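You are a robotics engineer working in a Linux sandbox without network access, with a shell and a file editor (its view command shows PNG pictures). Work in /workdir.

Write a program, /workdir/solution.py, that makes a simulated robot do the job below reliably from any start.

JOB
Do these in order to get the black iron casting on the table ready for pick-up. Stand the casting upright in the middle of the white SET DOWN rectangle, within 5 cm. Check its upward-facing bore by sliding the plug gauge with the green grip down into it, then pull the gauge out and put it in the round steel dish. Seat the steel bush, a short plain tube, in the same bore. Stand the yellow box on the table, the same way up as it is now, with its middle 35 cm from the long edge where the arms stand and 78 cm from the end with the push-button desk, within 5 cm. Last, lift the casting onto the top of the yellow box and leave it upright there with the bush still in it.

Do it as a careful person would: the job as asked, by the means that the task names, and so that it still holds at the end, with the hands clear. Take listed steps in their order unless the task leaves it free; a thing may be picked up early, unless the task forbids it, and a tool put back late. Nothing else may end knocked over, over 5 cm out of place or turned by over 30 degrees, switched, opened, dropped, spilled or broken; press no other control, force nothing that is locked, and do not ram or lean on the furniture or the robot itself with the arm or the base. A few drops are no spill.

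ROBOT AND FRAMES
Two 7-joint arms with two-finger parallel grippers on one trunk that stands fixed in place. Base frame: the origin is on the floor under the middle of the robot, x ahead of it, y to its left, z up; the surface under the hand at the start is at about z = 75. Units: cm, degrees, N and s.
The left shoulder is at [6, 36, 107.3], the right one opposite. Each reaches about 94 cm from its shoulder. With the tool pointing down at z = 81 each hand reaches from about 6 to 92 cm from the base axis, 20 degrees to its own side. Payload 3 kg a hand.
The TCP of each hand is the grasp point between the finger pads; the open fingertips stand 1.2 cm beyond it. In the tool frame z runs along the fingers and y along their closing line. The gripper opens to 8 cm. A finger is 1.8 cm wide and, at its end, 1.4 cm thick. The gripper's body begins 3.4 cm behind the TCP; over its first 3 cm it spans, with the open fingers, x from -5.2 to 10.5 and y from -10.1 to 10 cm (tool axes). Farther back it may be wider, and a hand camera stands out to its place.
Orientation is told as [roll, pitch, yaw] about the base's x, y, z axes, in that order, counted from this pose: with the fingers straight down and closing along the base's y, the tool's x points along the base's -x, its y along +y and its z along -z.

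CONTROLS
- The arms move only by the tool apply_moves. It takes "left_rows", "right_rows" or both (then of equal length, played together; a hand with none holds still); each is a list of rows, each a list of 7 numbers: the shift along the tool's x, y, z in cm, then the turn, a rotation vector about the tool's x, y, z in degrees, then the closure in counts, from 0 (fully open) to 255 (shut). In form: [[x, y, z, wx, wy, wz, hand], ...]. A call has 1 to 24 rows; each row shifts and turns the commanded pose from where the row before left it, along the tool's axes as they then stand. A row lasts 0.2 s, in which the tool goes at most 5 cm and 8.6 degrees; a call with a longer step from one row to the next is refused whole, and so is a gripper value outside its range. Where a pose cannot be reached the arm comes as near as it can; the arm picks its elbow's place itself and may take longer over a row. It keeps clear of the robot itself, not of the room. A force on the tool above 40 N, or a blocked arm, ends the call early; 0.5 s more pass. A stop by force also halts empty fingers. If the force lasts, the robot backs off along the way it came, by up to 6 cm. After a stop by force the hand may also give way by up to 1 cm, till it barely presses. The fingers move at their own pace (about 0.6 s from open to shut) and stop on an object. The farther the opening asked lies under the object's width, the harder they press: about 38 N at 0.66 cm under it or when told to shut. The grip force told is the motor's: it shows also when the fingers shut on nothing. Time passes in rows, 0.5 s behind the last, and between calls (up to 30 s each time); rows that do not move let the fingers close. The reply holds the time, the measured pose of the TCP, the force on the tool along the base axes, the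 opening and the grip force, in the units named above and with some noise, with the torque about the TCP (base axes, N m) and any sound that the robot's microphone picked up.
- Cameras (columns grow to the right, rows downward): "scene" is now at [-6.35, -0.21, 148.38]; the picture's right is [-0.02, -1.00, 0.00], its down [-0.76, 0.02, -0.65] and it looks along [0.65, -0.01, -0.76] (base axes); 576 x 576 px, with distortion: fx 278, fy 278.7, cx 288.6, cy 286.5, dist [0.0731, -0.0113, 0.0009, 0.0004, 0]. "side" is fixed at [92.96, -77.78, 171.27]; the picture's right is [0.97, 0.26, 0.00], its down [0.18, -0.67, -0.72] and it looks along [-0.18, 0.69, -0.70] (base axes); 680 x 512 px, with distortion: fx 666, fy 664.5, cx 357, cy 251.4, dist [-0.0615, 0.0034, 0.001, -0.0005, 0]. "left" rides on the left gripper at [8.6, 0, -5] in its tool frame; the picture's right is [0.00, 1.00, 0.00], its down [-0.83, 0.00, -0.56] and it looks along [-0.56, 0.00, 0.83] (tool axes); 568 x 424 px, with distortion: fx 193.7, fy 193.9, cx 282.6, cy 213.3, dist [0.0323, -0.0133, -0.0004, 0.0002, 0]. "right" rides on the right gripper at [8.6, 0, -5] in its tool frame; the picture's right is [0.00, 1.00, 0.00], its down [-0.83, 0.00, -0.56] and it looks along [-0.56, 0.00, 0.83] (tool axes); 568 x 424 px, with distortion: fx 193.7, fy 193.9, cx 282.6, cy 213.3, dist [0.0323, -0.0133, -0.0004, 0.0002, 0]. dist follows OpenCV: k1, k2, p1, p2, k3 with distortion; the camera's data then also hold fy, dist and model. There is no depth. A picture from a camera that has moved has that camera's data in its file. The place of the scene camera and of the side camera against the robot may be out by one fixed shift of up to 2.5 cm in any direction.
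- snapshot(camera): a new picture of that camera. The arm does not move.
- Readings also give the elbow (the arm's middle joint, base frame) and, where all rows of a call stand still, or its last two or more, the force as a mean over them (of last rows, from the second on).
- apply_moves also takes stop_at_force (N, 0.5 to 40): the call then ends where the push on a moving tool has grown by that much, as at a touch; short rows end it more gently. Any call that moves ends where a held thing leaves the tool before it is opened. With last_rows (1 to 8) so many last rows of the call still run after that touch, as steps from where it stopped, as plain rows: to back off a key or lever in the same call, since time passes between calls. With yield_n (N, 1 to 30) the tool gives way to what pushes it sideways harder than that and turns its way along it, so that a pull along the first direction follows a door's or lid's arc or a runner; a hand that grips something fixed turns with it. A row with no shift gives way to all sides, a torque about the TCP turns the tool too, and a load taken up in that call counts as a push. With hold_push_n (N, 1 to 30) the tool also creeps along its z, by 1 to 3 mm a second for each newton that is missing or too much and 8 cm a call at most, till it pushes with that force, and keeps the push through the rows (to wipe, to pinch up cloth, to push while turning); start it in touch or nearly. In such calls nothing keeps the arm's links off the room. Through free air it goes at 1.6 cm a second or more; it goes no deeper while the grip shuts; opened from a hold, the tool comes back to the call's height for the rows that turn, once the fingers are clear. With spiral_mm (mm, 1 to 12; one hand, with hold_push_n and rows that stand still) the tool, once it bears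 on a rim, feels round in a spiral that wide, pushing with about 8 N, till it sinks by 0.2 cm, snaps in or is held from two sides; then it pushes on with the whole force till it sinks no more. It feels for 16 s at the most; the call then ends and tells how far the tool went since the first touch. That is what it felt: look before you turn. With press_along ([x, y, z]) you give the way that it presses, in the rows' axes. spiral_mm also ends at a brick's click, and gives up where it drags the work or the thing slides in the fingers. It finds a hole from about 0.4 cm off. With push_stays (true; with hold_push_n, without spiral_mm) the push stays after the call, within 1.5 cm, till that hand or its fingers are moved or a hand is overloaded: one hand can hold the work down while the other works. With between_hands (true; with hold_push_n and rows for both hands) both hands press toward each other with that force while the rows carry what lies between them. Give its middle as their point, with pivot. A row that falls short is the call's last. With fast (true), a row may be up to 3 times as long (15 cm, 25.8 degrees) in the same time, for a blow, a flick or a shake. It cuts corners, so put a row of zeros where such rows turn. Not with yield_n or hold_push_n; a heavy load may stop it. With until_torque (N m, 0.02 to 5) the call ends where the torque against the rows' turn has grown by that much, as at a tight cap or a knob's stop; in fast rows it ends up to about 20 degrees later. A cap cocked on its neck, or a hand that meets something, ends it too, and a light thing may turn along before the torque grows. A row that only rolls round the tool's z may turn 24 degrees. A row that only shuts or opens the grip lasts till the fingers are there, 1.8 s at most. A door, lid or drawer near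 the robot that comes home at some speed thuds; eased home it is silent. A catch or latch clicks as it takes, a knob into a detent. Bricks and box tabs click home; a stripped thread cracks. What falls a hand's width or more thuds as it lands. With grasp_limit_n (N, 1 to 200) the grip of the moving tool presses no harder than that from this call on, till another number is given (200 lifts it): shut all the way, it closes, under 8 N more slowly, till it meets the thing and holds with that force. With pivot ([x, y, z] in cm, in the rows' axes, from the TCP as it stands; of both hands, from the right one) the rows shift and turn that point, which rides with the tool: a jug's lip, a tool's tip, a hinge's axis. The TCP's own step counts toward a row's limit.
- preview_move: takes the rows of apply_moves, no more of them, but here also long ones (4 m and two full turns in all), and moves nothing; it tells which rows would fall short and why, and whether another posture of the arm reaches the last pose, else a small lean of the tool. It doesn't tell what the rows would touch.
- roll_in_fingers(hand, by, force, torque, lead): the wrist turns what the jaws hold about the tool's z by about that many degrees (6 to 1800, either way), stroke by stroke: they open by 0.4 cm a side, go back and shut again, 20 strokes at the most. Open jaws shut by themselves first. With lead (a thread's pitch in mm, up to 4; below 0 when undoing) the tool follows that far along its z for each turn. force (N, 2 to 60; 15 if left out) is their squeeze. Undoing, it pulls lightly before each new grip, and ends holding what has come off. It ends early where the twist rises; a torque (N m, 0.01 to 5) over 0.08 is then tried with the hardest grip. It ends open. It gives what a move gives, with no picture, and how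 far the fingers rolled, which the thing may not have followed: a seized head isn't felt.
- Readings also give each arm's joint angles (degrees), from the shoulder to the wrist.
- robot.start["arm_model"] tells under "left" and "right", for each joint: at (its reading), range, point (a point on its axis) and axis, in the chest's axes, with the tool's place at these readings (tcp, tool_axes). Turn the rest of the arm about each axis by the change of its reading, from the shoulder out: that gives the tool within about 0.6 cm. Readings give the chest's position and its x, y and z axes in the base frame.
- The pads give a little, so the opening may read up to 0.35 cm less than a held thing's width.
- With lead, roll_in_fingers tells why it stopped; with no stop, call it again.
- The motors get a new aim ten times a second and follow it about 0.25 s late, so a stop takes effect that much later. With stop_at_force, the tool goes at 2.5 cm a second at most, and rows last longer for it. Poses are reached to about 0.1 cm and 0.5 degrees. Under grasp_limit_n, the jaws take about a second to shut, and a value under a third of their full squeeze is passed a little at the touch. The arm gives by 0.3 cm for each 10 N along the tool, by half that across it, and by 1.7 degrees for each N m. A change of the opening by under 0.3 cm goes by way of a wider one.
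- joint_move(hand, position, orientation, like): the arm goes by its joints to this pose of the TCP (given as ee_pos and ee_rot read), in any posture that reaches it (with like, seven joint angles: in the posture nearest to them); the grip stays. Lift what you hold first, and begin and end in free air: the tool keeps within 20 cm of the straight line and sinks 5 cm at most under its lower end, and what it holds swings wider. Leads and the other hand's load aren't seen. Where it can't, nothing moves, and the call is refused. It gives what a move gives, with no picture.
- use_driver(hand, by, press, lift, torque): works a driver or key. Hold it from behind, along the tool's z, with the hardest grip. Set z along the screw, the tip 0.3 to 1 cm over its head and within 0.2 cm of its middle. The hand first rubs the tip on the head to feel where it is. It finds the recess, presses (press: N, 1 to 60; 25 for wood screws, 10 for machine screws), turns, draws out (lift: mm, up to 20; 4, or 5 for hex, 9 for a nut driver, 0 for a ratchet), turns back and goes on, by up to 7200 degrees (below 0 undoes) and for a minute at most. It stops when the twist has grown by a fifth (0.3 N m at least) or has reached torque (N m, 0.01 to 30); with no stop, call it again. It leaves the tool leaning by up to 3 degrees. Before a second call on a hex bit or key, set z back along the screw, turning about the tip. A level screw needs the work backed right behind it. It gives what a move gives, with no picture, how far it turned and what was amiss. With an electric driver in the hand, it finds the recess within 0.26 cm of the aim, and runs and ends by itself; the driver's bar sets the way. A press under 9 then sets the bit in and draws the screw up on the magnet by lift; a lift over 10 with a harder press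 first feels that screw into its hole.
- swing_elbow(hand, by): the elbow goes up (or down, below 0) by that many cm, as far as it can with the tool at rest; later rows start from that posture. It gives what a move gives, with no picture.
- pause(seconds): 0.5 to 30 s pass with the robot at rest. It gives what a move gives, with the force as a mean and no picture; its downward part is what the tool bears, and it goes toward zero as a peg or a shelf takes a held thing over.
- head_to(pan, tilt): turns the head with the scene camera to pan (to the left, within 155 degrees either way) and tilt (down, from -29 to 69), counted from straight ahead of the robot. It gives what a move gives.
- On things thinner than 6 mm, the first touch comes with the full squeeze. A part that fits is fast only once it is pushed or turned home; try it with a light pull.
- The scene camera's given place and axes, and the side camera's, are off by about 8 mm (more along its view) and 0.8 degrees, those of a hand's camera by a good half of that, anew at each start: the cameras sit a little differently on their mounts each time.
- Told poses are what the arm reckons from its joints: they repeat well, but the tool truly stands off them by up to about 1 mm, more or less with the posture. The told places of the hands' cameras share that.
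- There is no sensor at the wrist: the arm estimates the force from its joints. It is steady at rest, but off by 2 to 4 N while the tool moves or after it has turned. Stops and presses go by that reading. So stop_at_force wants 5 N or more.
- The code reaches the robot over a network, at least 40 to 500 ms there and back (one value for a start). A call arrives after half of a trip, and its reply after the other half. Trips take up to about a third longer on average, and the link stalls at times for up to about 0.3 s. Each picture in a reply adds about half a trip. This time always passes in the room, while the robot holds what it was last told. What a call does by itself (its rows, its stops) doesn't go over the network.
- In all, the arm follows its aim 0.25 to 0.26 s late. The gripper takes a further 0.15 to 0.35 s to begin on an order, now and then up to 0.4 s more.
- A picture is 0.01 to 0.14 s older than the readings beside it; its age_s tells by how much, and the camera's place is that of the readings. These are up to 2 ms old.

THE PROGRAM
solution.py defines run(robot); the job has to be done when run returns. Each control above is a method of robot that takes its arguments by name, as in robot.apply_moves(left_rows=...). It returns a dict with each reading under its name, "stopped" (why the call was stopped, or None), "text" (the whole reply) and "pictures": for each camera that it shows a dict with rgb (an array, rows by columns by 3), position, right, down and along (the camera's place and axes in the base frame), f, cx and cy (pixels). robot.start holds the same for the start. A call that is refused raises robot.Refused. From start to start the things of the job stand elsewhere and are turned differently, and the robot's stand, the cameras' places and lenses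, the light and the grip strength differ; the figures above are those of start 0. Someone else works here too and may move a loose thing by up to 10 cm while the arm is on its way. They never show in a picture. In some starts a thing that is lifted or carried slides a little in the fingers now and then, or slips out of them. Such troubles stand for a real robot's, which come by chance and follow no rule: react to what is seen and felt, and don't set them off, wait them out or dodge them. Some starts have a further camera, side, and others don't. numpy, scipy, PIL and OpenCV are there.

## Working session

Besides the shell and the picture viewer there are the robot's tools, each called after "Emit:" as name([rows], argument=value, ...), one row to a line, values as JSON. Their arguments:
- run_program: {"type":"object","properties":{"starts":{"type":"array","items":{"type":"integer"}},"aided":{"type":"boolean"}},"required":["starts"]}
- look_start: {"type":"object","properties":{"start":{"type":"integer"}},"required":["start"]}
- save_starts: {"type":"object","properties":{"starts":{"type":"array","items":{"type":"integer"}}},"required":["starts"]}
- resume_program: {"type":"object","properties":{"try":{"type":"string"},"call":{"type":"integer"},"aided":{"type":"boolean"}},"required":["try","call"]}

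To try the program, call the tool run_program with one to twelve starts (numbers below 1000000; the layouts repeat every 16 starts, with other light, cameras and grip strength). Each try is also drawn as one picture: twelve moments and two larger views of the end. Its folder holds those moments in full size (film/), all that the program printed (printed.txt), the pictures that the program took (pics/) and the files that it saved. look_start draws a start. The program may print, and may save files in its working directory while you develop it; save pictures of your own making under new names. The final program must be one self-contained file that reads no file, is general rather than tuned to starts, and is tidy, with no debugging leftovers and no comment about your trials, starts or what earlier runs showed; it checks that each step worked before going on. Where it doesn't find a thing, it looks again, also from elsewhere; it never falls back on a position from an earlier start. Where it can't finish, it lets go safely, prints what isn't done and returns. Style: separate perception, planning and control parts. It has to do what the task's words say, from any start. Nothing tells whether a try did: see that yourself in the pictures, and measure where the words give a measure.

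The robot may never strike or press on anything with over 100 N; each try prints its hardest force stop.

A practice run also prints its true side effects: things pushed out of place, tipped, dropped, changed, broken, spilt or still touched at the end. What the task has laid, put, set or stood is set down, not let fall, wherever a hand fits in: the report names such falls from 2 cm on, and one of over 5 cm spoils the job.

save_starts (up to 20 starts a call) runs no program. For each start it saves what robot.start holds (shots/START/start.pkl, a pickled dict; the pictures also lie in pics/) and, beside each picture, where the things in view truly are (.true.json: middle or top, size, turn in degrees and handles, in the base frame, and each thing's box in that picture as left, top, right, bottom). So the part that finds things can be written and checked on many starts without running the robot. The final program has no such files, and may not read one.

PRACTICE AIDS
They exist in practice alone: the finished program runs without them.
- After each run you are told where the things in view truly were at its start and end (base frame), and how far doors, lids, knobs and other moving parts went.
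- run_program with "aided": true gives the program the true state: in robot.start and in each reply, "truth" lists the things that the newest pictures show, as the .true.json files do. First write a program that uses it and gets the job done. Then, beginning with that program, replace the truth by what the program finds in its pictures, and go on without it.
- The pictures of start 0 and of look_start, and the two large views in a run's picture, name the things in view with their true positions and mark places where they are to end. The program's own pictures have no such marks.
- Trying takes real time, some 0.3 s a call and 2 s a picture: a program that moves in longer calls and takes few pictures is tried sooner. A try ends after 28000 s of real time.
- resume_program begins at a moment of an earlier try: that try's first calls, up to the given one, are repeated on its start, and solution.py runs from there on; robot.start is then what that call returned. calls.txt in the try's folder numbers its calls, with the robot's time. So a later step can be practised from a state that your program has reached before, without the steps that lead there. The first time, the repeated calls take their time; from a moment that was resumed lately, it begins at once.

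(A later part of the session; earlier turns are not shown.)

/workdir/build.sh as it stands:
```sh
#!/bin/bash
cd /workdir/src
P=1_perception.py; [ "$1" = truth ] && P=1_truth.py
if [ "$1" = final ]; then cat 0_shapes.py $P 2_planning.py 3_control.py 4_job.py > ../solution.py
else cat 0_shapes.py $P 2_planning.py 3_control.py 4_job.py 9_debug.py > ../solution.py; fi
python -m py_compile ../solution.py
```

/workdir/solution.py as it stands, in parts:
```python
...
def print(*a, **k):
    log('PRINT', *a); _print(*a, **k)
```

View /workdir/runs/052_start121/film.png

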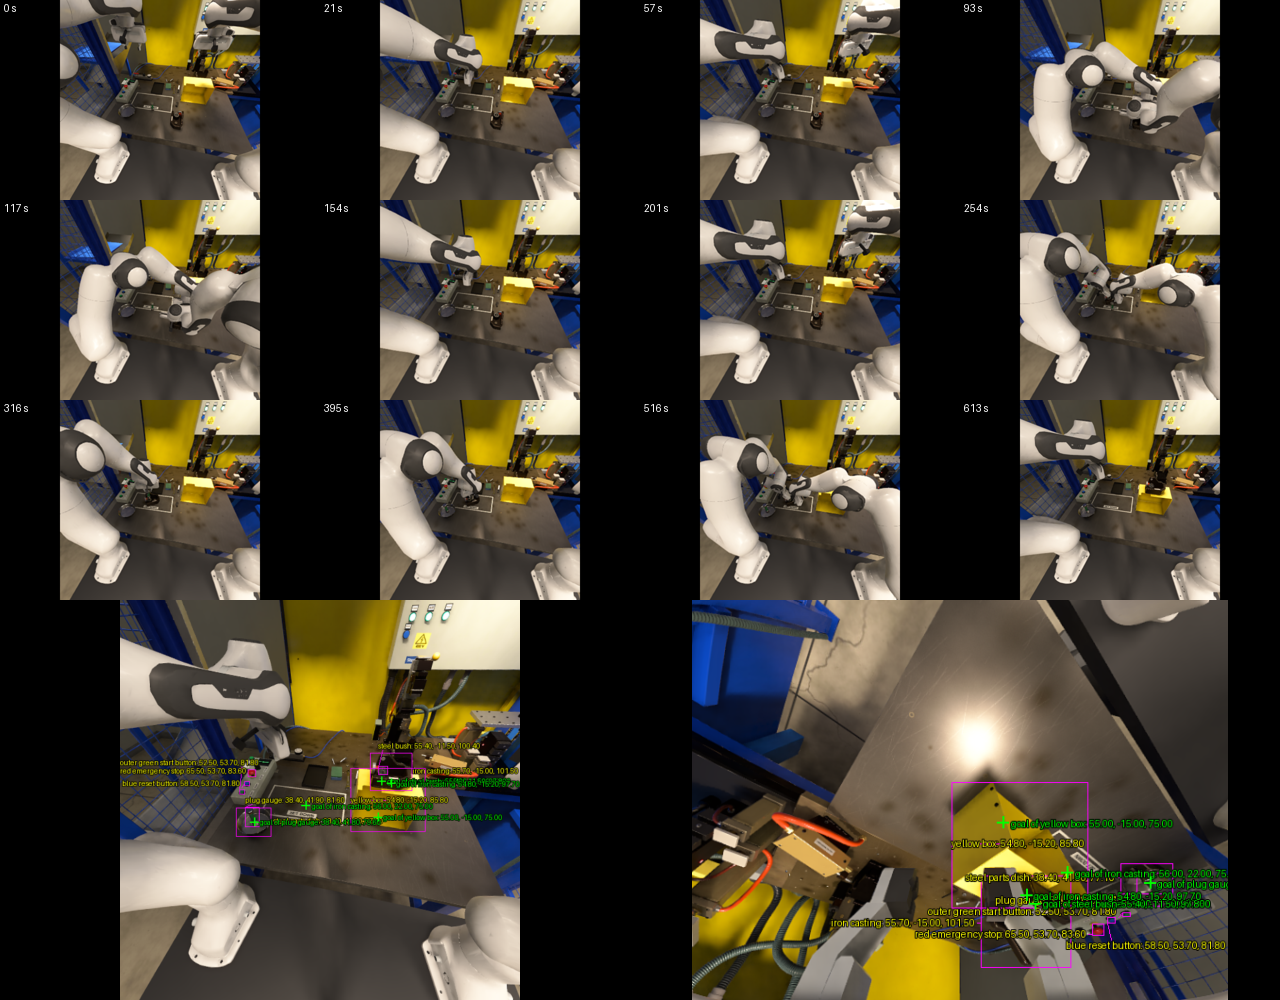

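```bash
cd /workdir; cat src/1_perception.py; sed -n 298,310p src/4_job.py
```

```text
# ======================================================================================================
# Perception
# ======================================================================================================
# Each thing is known by an outline: short pieces of its edges, in its own frame. Places are rated by how
# well the gradients of some pictures agree with the outline there, and the best of them are then fitted
# to the edges themselves.

LIGHT, GREEN, YELLOW, ANY = range(4)  # what is stronger on one side of an edge; ANY is light on either side
SHADES = np.array([(0.3, 0.5, 0.2), (-0.8, 0.8, 0), (0.3, 0.3, -0.6)], np.float32)  # from the logarithms of R, G, B
FULL_SHADES = np.array([9, 0.4, 0.7], np.float32)
FAINT = 0.035  # a gradient that counts as half an edge
UP, FRONT = (0, 0, 1), (1, 0, 0)
FINGER_ROW = 0.655  # under this share of its height, a hand's picture shows the hand


def pieces(points, tangents, facing, shade):
    """Rows of an outline. A piece shows from the side that it faces, and then has the shade to its left."""
    tangents = tangents / np.linalg.norm(tangents, axis=-1, keepdims=True)
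    return np.column_stack([points, *(np.broadcast_to(each, points.shape) for each in (tangents, facing)),
                            np.full(len(points), shade)]).astype(np.float32)


def chain(corners, shade, spacing, facing=UP):
    corners, rows = np.array(corners, float), []
    for start, end in zip(corners, corners[1:]):
        count = max(1, round(np.linalg.norm(end - start) / spacing))
        rows.append(pieces(start + np.outer((np.arange(count) + 0.5) / count, end - start), end - start, facing, shade))
    return np.vstack(rows)


def wall_edges(corners, shade, spacing, side):
    """Edges that show from their left (side 1) or from their right (side -1) alone."""
    rows = chain(corners, shade, spacing)
    rows[:, 6:9] = side * np.cross(UP, rows[:, 3:6])
    return rows


def oblong(x0, x1, y0, y1, z):
    return [(x0, y0, z), (x1, y0, z), (x1, y1, z), (x0, y1, z), (x0, y0, z)]


def arc(height, radius, shade, count, span=360, facing=UP, centre=(0, 0)):
    """A level arc about the x axis, with the shade inside; with a span under 0, outside."""
    turn = np.radians(span * ((np.arange(count) + 0.5) / count - 0.5))
    out = np.column_stack([np.cos(turn), np.sin(turn), 0 * turn])
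    return pieces((*centre, height) + radius * out, np.sign(span) * np.cross(UP, out), facing, shade)


def flanks(radius, low, high, shade, spacing, facing=FRONT):
    """The two sides of a cylinder, whose front is always turned to the camera."""
    return np.vstack([chain([(0, radius, low), (0, radius, high)], shade, spacing, facing),
                      chain([(0, -radius, high), (0, -radius, low)], shade, spacing, facing)])


def box_outline():
    """The bright top with its notch, and the yellow walls against what lies behind them."""
    top = [(x, y, BOX_TOP) for x, y in ((-6.5, -12.4), (7.7, -12.4), (7.7, 12.4), (-6.5, 12.4), (-6.5, 10.3),
                                        (-3.5, 10.3), (-3.5, 2.9), (-6.5, 2.9), (-6.5, -12.4))]
    rows = [chain(top, LIGHT, 1.2), wall_edges(oblong(-6.5, 7.7, -12.4, 12.4, 0), YELLOW, 1.8, -1)]
    corners, rise = np.array(oblong(-7.7, 7.7, -12.4, 12.4, 0)), (0, 0, BOX_TOP - 1)
    for start, end in zip(corners, corners[1:]):
        outward = np.cross(end - start, UP)
        rows += [chain([start + rise, start], YELLOW, 3, outward), chain([end, end + rise], YELLOW, 3, outward)]
    return rows


def casting_outline():
    """The bright ring round the bore, the white pad, the washer, and the dark body against what lies behind it."""
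    base = [(-3.7, -4.3, 0), (-3.7, 5.3, 0), (10.7, 5.3, 0), (10.7, -1.2, 0), (7.4, -4.3, 0), (-3.7, -4.3, 0)]
    crest = [(-1.0, 5.2, 9.9), (1.6, 5.2, 9.8), (5.2, 5.2, 6.2), (8.2, 5.2, 6.1), (8.6, 5.2, 4.5), (10.7, 5.2, 4.4),
             (10.7, -1.2, 4.2), (7.4, -4.3, 4.9)]
    return [arc(BORE_TOP, 2.17, LIGHT, 36), arc(BORE_TOP, 1.55, ANY, 12), arc(2.0, 1.03, LIGHT, 10, centre=(6, 0.4)),
            chain(oblong(2.27, 6.55, -4.08, -2.95, BORE_TOP), LIGHT, 0.35), wall_edges(base, LIGHT, 1.3, 1),
            wall_edges(crest, LIGHT, 1.0, -1), wall_edges([(2.2, -4.3, 4.9), (-3.4, -4.3, 4.9)], LIGHT, 1.0, -1)]


def gauge_outline():
    """The steel head and plug, and the green grip as far as the head does not hide it."""
    steel = [arc(10.4, 1.55, ANY, 16), flanks(1.55, 9.4, 10.4, ANY, 0.5), arc(9.4, 1.55, ANY, 4, 160, FRONT),
             flanks(1.5, 0, 2.6, ANY, 1.3), arc(2.6, 1.5, ANY, 4, 200, FRONT), arc(0, 1.5, ANY, 4, 160, FRONT)]
    grip = [flanks(0.88, z, z + 0.9, GREEN, 0.2, (8.6 - z, 0, -1.25)) for z in np.arange(2.6, 7.5, 0.9)]
    return steel + grip + [arc(9.0, 1.55, GREEN, 6, -50, FRONT), arc(2.6, 0.95, GREEN, 6, 140, (6, 0, -0.6))]


def collar_outline():
    """The red collar under the gauge's head. It tells the two ends of a lying gauge apart."""
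    return [flanks(-1.0, 8.6, 9.4, GREEN, 0.1), arc(8.55, 0.95, GREEN, 8, -120, FRONT),
            arc(9.4, 1.0, GREEN, 12, 120, FRONT)]


OUTLINES = {name: np.vstack(rows) for name, rows in {
    "area": [chain(oblong(-10.8, 10.8, -21, 21, 0), LIGHT, 1.2),
             chain(oblong(-10, 10, -20.2, 20.2, 0)[::-1], LIGHT, 1.2)],
    # From the corner at the push-button desk: the long edge, the end and the dark strip along the end.
    "table": [chain([(0, 0, 0), (0, -100, 0)], ANY, 2.5), chain([(0, 0, 0), (28, 0, 0)], ANY, 0.8),
              chain([(0, -4.6, 0), (28, -4.6, 0)], ANY, 0.8)],
    "box": box_outline(),
    "casting": casting_outline(),
    "ring": [arc(BORE_TOP, 2.17, LIGHT, 24)],
    "dish": [arc(DISH_RIM, 7.5, ANY, 40), arc(DISH_FLOOR, 6.25, ANY, 32)],
    "gauge": gauge_outline(),
    "lying gauge": gauge_outline() + collar_outline(),
    "bush": [arc(5.2, 0.48, LIGHT, 8, -360), arc(5.2, 0.73, LIGHT, 12), arc(5.2, 1.2, LIGHT, 16, -360),
             flanks(1.4, 0, 5.2, ANY, 0.65), arc(0, 1.4, ANY, 6, 160, FRONT)],
    "lying bush": [flanks(1.4, 0, 5.2, ANY, 0.45), arc(0, 1.4, ANY, 10, 160, FRONT), arc(5.2, 1.4, ANY, 10, 160, FRONT),
                   arc(5.2, 1.25, LIGHT, 12, -360, (-0.4, 0, 1))]}.items()}
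# For each thing: the step and the turn of the grid on which it is sought, and the least evidence for it
# in a close look and in a survey.
SEARCHES = {"box": (3.0, 12, 0.36, 0.45), "casting": (0.4, 6, 0.2, 0.65), "dish": (0.9, 0, 0.32, 0.7),
            "gauge": (0.6, 0, 0.18, 0.45), "bush": (0.3, 0, 0.36, 0.5),
            "lying gauge": (0.9, 15, 0.2, 0.45), "lying bush": (0.8, 18, 0.25, 0.5)}
BEYOND_DOUBT = 0.2  # evidence this far over the least needs no closer look


def frames(shape, places, eye):
    """The origins and axes of an outline at many places. Round things turn their front to the eye."""
    origins, heading = places[:, :3], to_base(places[:, :4] * (0, 0, 0, 1), FRONT)
    spine, name = np.broadcast_to(UP, origins.shape), shape.split()[-1]
    if shape != name:
        nearer_end = np.where(((eye - origins) * heading).sum(1, keepdims=True) > 0, 1, -1)
        spine = heading * (nearer_end if name == "bush" else -1)
        origins = origins + (0, 0, PEGS[name].width / 2) - spine * PEGS[name].length / 2
    if name in PEGS:
        heading = np.cross(spine, np.cross(eye - origins, spine)) + 1e-6
        heading /= np.linalg.norm(heading, axis=1, keepdims=True)
    return origins, np.stack([heading, np.cross(spine, heading), spine], 2)


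class View:
    """A picture, freed of distortion, and the camera that took it."""

    def __init__(self, camera, picture, error):
        self.camera = camera
        self.lens = np.array([[picture["f"], 0, picture["cx"]], [0, picture["fy"], picture["cy"]], [0, 0, 1]])
        self.told_point = np.array(picture["position"], float)
        self.told_axes = Rotation.from_matrix(np.array([picture[axis] for axis in ("right", "down", "along")]).T)
        self.mount(error)
        rgb = picture["rgb"].astype(np.float32)
        flat = cv2.undistort(np.dstack([rgb, np.ones_like(rgb[..., 0])]), self.lens, np.array(picture["dist"], float))
        self.shades = np.minimum(np.log(flat[..., :3] + 12) @ SHADES.T, FULL_SHADES)
        self.clear = ndimage.binary_erosion(flat[..., 3] > 0.99, iterations=3)
        if camera in SIDES:
            self.clear[int(FINGER_ROW * len(rgb)):] = False
        self.blur = self.gradients = None

    def mount(self, error):
        """Corrects the camera's told place by a shift and a turn, both in its own axes."""
        self.error = error
        self.point = self.told_point + self.told_axes.apply(error[:3])
        self.axes = (self.told_axes * Rotation.from_rotvec(error[3:], degrees=True)).as_matrix()

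    def hide(self, points):
        """Leaves out the part of the picture that a convex thing covers."""
        seen = (points - self.point) @ self.axes @ self.lens.T
        hull = cv2.convexHull(np.int32(seen[:, :2] / seen[:, 2:]))
        self.clear = cv2.fillConvexPoly(self.clear.astype(np.uint8), hull, 0) > 0

    def project(self, shape, places):
        """An outline at many places: the columns and rows of its pieces, their normals toward their shades, and
        their weights, which fall where a piece looks short and are 0 where it faces away."""
        outline, (origins, axes) = OUTLINES[shape], frames(shape, places, self.point)
        turns = (self.lens @ self.axes.T @ axes).astype(np.float32).reshape(-1, 3)
        offsets = ((origins - self.point) @ self.axes @ self.lens.T).astype(np.float32).reshape(-1, 1)
        u, v, depth = (turns @ outline[:, :3].T + offsets).reshape(len(origins), 3, -1).swapaxes(0, 1)
        du, dv, deeper = (turns @ outline[:, 3:6].T).reshape(len(origins), 3, -1).swapaxes(0, 1)
        eye = ((self.point - origins)[:, None] @ axes)[:, 0].astype(np.float32)
        shown = (eye @ outline[:, 6:9].T > (outline[:, :3] * outline[:, 6:9]).sum(1)) & (depth > 2)
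        depth = np.maximum(depth, 2)
        u, v = u / depth, v / depth
        du, dv = du - u * deeper, dv - v * deeper
        length = np.sqrt(du * du + dv * dv) + 1e-6
        return u, v, dv / length, -du / length, shown * np.minimum(length / depth / 6, 1)

    def across(self, shape, u, v, nu, nv, blur):
        """The gradient across the pieces of an outline and along them at these pixels, and where it is valid."""
        if blur != self.blur:
            down, right = np.gradient(blur * cv2.GaussianBlur(self.shades, (0, 0), blur), axis=(0, 1))
            layers = np.stack([right, down, np.ones_like(down)], -1) * self.clear[..., None, None]
            self.blur, self.gradients = blur, np.vstack(np.moveaxis(layers, 2, 0))
        rows = np.clip(v, 0, len(self.clear) - 1) + OUTLINES[shape][:, 9] % ANY * len(self.clear)
        right, down, valid = np.moveaxis(cv2.remap(self.gradients, u, rows, cv2.INTER_LINEAR), 2, 0)
        return right * nu + down * nv, right * nv - down * nu, valid

    def nearest_edges(self, shape, place, reach):
        """For each piece of an outline: its normal, how far along that normal the picture has an edge within
        some pixels of it, and how clear that edge is."""
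        u, v, nu, nv, weight = (each[0] for each in self.project(shape, place[None]))
        offsets = np.arange(-reach, reach + 0.1, 0.5, dtype=np.float32)[:, None]
        across, along, valid = self.across(shape, u + offsets * nu, v + offsets * nv, nu, nv, 1.0)
        strength = np.where(OUTLINES[shape][:, 9] == ANY, np.abs(across), across)
        before, at, after = strength[:-2], strength[1:-1], strength[2:]
        clarity = np.clip(at - np.abs(along[1:-1]), 0, None) * (at >= before) * (at > after) * (valid.min(0) > 0.99)
        clarity = weight * clarity ** 2 / (clarity ** 2 + FAINT ** 2)
        peak = (clarity * (1 - 0.5 * np.abs(offsets[1:-1]) / reach)).argmax(0), np.arange(len(u))
        between = np.clip(0.25 * (before - after) / np.minimum(before - 2 * at + after, -1e-6), -0.5, 0.5)
        return nu, nv, u * nu + v * nv + (offsets[1:-1] + between)[peak], clarity[peak]


def rate(shape, views, places, step=0.0):
    """How well pictures bear out an outline at many places that lie a step apart: the mean agreement of the
    pieces in sight, from -1 to 1, and how many whole outlines are in sight."""
    agreement, seen = np.zeros(len(places)), np.zeros(len(places))
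    signed = OUTLINES[shape][:, 9] != ANY
    for view in views:
        blur = max(1.0, round(step * view.lens[0, 0] / (abs(view.point[2] - places[0, 2]) + 8)) / 2)
        for part in np.array_split(np.arange(len(places)), 1 + len(places) * len(signed) // 60000):
            *pixels, weight = view.project(shape, places[part])
            across, along, valid = view.across(shape, *pixels, blur)
            match = np.where(signed, across * np.abs(across), across * across - along * along)
            agreement[part] += (weight * valid * match / (across * across + along * along + FAINT ** 2)).mean(1)
            seen[part] += (weight * valid).mean(1)
    return agreement / (seen + 0.1), seen


def evidence(shape, views, places, step=0.0, without=()):
    """The evidence for a thing at many places. What shows also in some views without the thing does not count."""
    agreement, seen = rate(shape, views, places, step)
    return (agreement - np.maximum(rate(shape, without, places, step)[0], 0)) * (seen + 0.1) / np.sqrt(seen + 0.3)


def best_places(shape, views, places, step, count, without=()):
    """The places with the most evidence, no two of them alike."""
    ranking, best = places[np.argsort(-evidence(shape, views, places, step, without))[:400 * count]], []
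    while len(ranking) and len(best) < count:
        best.append(ranking[0])
        off = ranking - ranking[0]
        ranking = ranking[(np.linalg.norm(off[:, :3], axis=1) > 3 * step) | (np.abs(wrap(off[:, 3])) > 25)]
    return best


def fit(shape, views, place, reaches=(4, 3, 2, 1.5), doubts=(1, 1, 0, 5), calibrating=False):
    """Moves a place, by about as much as it is in doubt, till the outline lies on the pictures' edges.

    Calibrating, the hands' cameras move too.
    """
    def unpack(shift):
        shift = shift * spread
        for view in views if calibrating else ():
            view.mount(shift[4:].reshape(2, 6)[SIDES.index(view.camera)])
        return place + np.pad(shift[:4], (0, len(place) - 4))

    def positions(shift):
        moved = unpack(shift)[None]
        u, v = np.hstack([np.vstack(view.project(shape, moved)[:2]) for view in views])
        return u * nu + v * nv

    spread = np.array([*doubts] + [0.5] * 12 * calibrating)
    shift, unit = np.zeros(len(spread)), np.eye(len(spread))
    for reach in reaches:
        start = unpack(shift)
        nu, nv, edges, clarity = np.hstack([np.vstack(view.nearest_edges(shape, start, reach)) for view in views])
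        now = positions(shift)
        slopes = np.column_stack([(positions(shift + 0.02 * nudge) - now) / 0.02 for nudge in unit])
        step = np.zeros(len(spread))
        for _ in range(8):
            weighted = slopes.T * clarity / (1 + ((now + slopes @ step - edges) / (0.2 + reach / 8)) ** 2)
            step = -np.linalg.solve(weighted @ slopes + 0.3 * unit, weighted @ (now - edges) + 0.3 * shift)
        shift += step
    return unpack(shift)


def grid(middle, reach, step, yaws=(0,)):
    """Places round a place, at its level."""
    xs, ys = (np.arange(-round(far / step), round(far / step) + 1) * step for far in np.broadcast_to(reach, 2))
    offsets = np.stack(np.meshgrid(xs, ys, 0, yaws, *[0] * (len(middle) - 4)), -1)
    return offsets.reshape(-1, len(middle)) + middle


def narrow_down(shape, views, places, yaws, without):
    """The few places, near those of a grid and turned by one of some yaws, where a thing most likely is."""
    step, turn = SEARCHES[shape][:2]
    if shape == "casting":
        rings = best_places("ring", views, places, step, 24)
        places = np.vstack([grid(place, step / 2, step / 2, yaws) for place in rings])
    else:
        places = np.vstack([places + np.eye(places.shape[1])[3] * yaw for yaw in yaws])
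    while step > 0.45:
        places = np.vstack([grid(place, step, step / 2, np.unique([-turn / 2, 0, turn / 2]))
                            for place in best_places(shape, views, places, step, 10, without)])
        step, turn = step / 2, turn / 2
    places = best_places(shape, views, places, step, 4, without)
    end_for_end = np.eye(len(places[0]))[3] * 180
    return places + [place + end_for_end for place in places[:2] if shape in ("box", "lying gauge")]


def has_room(name, candidates, places):
    """Which of some places of a thing are free. A peg on the table cannot reach into one of the larger things."""
    if name not in PEGS:
        return np.ones(len(candidates), bool)
    ends = (-2.0, 0, 2.0) if lying(candidates[0]) else (0,)
    points = to_base(candidates[:, None], [(end, 0, 1.2) for end in ends])
    gaps = np.min([gap_to(thing, places[thing], points) for thing in ("box", "casting", "dish")], 0)
    return (gaps[:, len(ends) // 2] > 0.7) & (gaps.min(1) > 0) | (candidates[:, 2] > TABLE)


class Eyes:
    """Takes pictures and finds the things in them."""

    def __init__(self, rig):
        self.rig = rig
        self.mounts = {}  # for each hand, how its camera is off its told place
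        self.first_views = []  # of the table before anything was moved

    def take(self, camera):
        return View(camera, self.rig.picture(camera), self.mounts.get(camera, np.zeros(6)))

    def rough_area(self):
        """The place of the rectangle as the head's camera sees it, or None."""
        views = [self.take("scene")]
        ahead = grid(np.array([65, 0, TABLE, 0.0]), (30, 45), 0.7, (-6, -3, 0, 3, 6))
        area = fit("area", views, best_places("area", views, ahead, 0.7, 1)[0])
        return area if rate("area", views, area[None])[0][0] > 0.2 else None

    def calibrate(self, views, area):
        """Finds how the hands' cameras sit from their views of the rectangle. Returns its exact place, or None."""
        area = best_places("area", views, grid(area, 9, 0.5), 1.0, 1)[0]
        area = fit("area", views, area, (14, 10, 6, 4, 2, 1.5), calibrating=True)
        for side in SIDES:
            agreement, seen = rate("area", [view for view in views if view.camera == side], area[None])
            if agreement[0] < 0.55 or seen[0] < 0.8:
                return None
        self.mounts, self.first_views = {view.camera: view.error for view in views}, views
        return area

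    @staticmethod
    def table_corner(views, area):
        """Where the long edge at the arms meets the end with the push-button desk."""
        about = np.array([*to_base(area, TABLE_CORNER), area[3]])
        return best_places("table", views, grid(about, 6, 0.25), 0.4, 1)[0]

    def find_again(self, name, views, places):
        """The place of a thing, round the place where it was, by all the views or else by one; or None."""
        shape = shape_of(name, places[name])
        for some in [views] * (len(views) > 1) + [[view] for view in views]:
            strength, place = self.likeliest(name, shape, some, places, places[name])
            if strength > SEARCHES[shape][2]:
                return place
        return None

    def search(self, name, views, places):
        """The likeliest place of a thing, anywhere, and by how much its evidence is over the least."""
        best = -np.inf, None
        for shape in [name, "lying " + name][:1 + (name in PEGS)]:
            if best[0] < BEYOND_DOUBT:
                strength, place = self.likeliest(name, shape, views, places)
                best = max(best, (strength - SEARCHES[shape][3], place), key=lambda found: found[0])
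        return best

    def likeliest(self, name, shape, views, places, near=None):
        """The evidence for the likeliest place of a thing in one of its shapes, and that place."""
        step, turn = SEARCHES[shape][:2]
        middle, reach = (to_base(places["area"], TABLE_MIDDLE), TABLE_REACH) if near is None else (near, 12)
        if not turn:
            yaws = [0]
        elif near is None:
            yaws = np.arange(0, 180 if name == "bush" else 360, turn)
        else:
            yaws = near[3] + np.arange(-36, 37, turn)
        without, upright = (self.first_views, (0, 90)) if shape != name else ((), (0,))
        groups = [grid(np.array([*middle[:2], TABLE, *upright]), reach, step)]
        if name == "casting" and "box" in places:
            groups.append(grid(np.array([*raised(places["box"], BOX_TOP)[:3], 0]), 14, step))
        if name in PEGS:
            groups[0] = groups[0][has_room(name, groups[0], places)]
            groups.append(grid(np.array([*raised(places["dish"], DISH_FLOOR)[:3], *upright]), 4.5, step))
        if shape in PEGS:
            feet = np.arange(BORE_BOTTOM, BORE_TOP, 0.9)
            groups += [grid(raised(places["casting"], foot), 0.3, step) for foot in feet]
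        groups = [group[(np.abs(group[:, :2] - middle[:2]) < np.add(reach, step)).all(1)] for group in groups]
        likely = [place for group in groups if len(group) for place in narrow_down(shape, views, group, yaws, without)]
        likely = np.array([fit(shape, views, place) for place in likely + [near] * (near is not None)])
        strengths = evidence(shape, views, likely, without=without) * has_room(name, likely, places)
        if near is not None:
            strengths[-1] *= 1.25  # things mostly stay where they are
        return strengths.max(), likely[strengths.argmax()]
        raise Setback("the casting found nothing to stand on")

    def rescue_casting(self):
        """Sets the casting down after trouble in the air, at the nearer end of its way, with the hands that have it."""
        rig, lift, here = self.rig, self.lift, self.places["casting"]
        lift.grips = {side: grip for side, grip in lift.grips.items() if rig.holds(side, WALL)}
        holding, ends, lift.ends = list(lift.grips), lift.ends, []
        if ends and len(holding) == 1:
            rig.play({other(*holding): [drawn_back(rig.pose(other(*holding)), way) for way in (1, 3, 5, 6)]})
        if ends and rig.load(holding) > 0.75 * CASTING_WEIGHT:
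            end = min(ends, key=lambda end: apart(end, here) + 20 * (end[2] > TABLE and len(holding) == 1))
            if apart(end, here) > 1:
                self.move_casting(at_height(end, max(here[2], end[2])), lift.bank)
```

```bash
cd /workdir; ./build.sh final; python -m pyflakes solution.py 2>&1 | head; awk 'length > 120' solution.py | wc -l; grep -n -i -E "open\(|truth|pickle|debug|start [0-9]|trial|TODO" solution.py | head; python - <<'EOF'
import ast,re
s=open('/workdir/solution.py').read(); t=ast.parse(s)
names=[n.name for n in ast.walk(t) if isinstance(n,(ast.FunctionDef,ast.ClassDef))]
for n in t.body:
    if isinstance(n,ast.Assign):
        names+=[x.id for tg in n.targets for x in ast.walk(tg) if isinstance(x,ast.Name)]
print([n for n in names if len(re.findall(r'\b'+n+r'\b',s))<2], len(s.splitlines()))
EOF
md5sum solution.py
```

```text
python3.13: No module named pyflakes
0
1617:    def draw_into_the_open(self, spots):
1667:                self.draw_into_the_open(spots)
1812:            self.lay_in_the_open(name)
1816:    def lay_in_the_open(self, name):
2025:        """What a step returns, as a truth value, or None if it met with a setback."""
['run'] 2042
f6e9250ebff2401b86d11bc57080a94a  solution.py
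```

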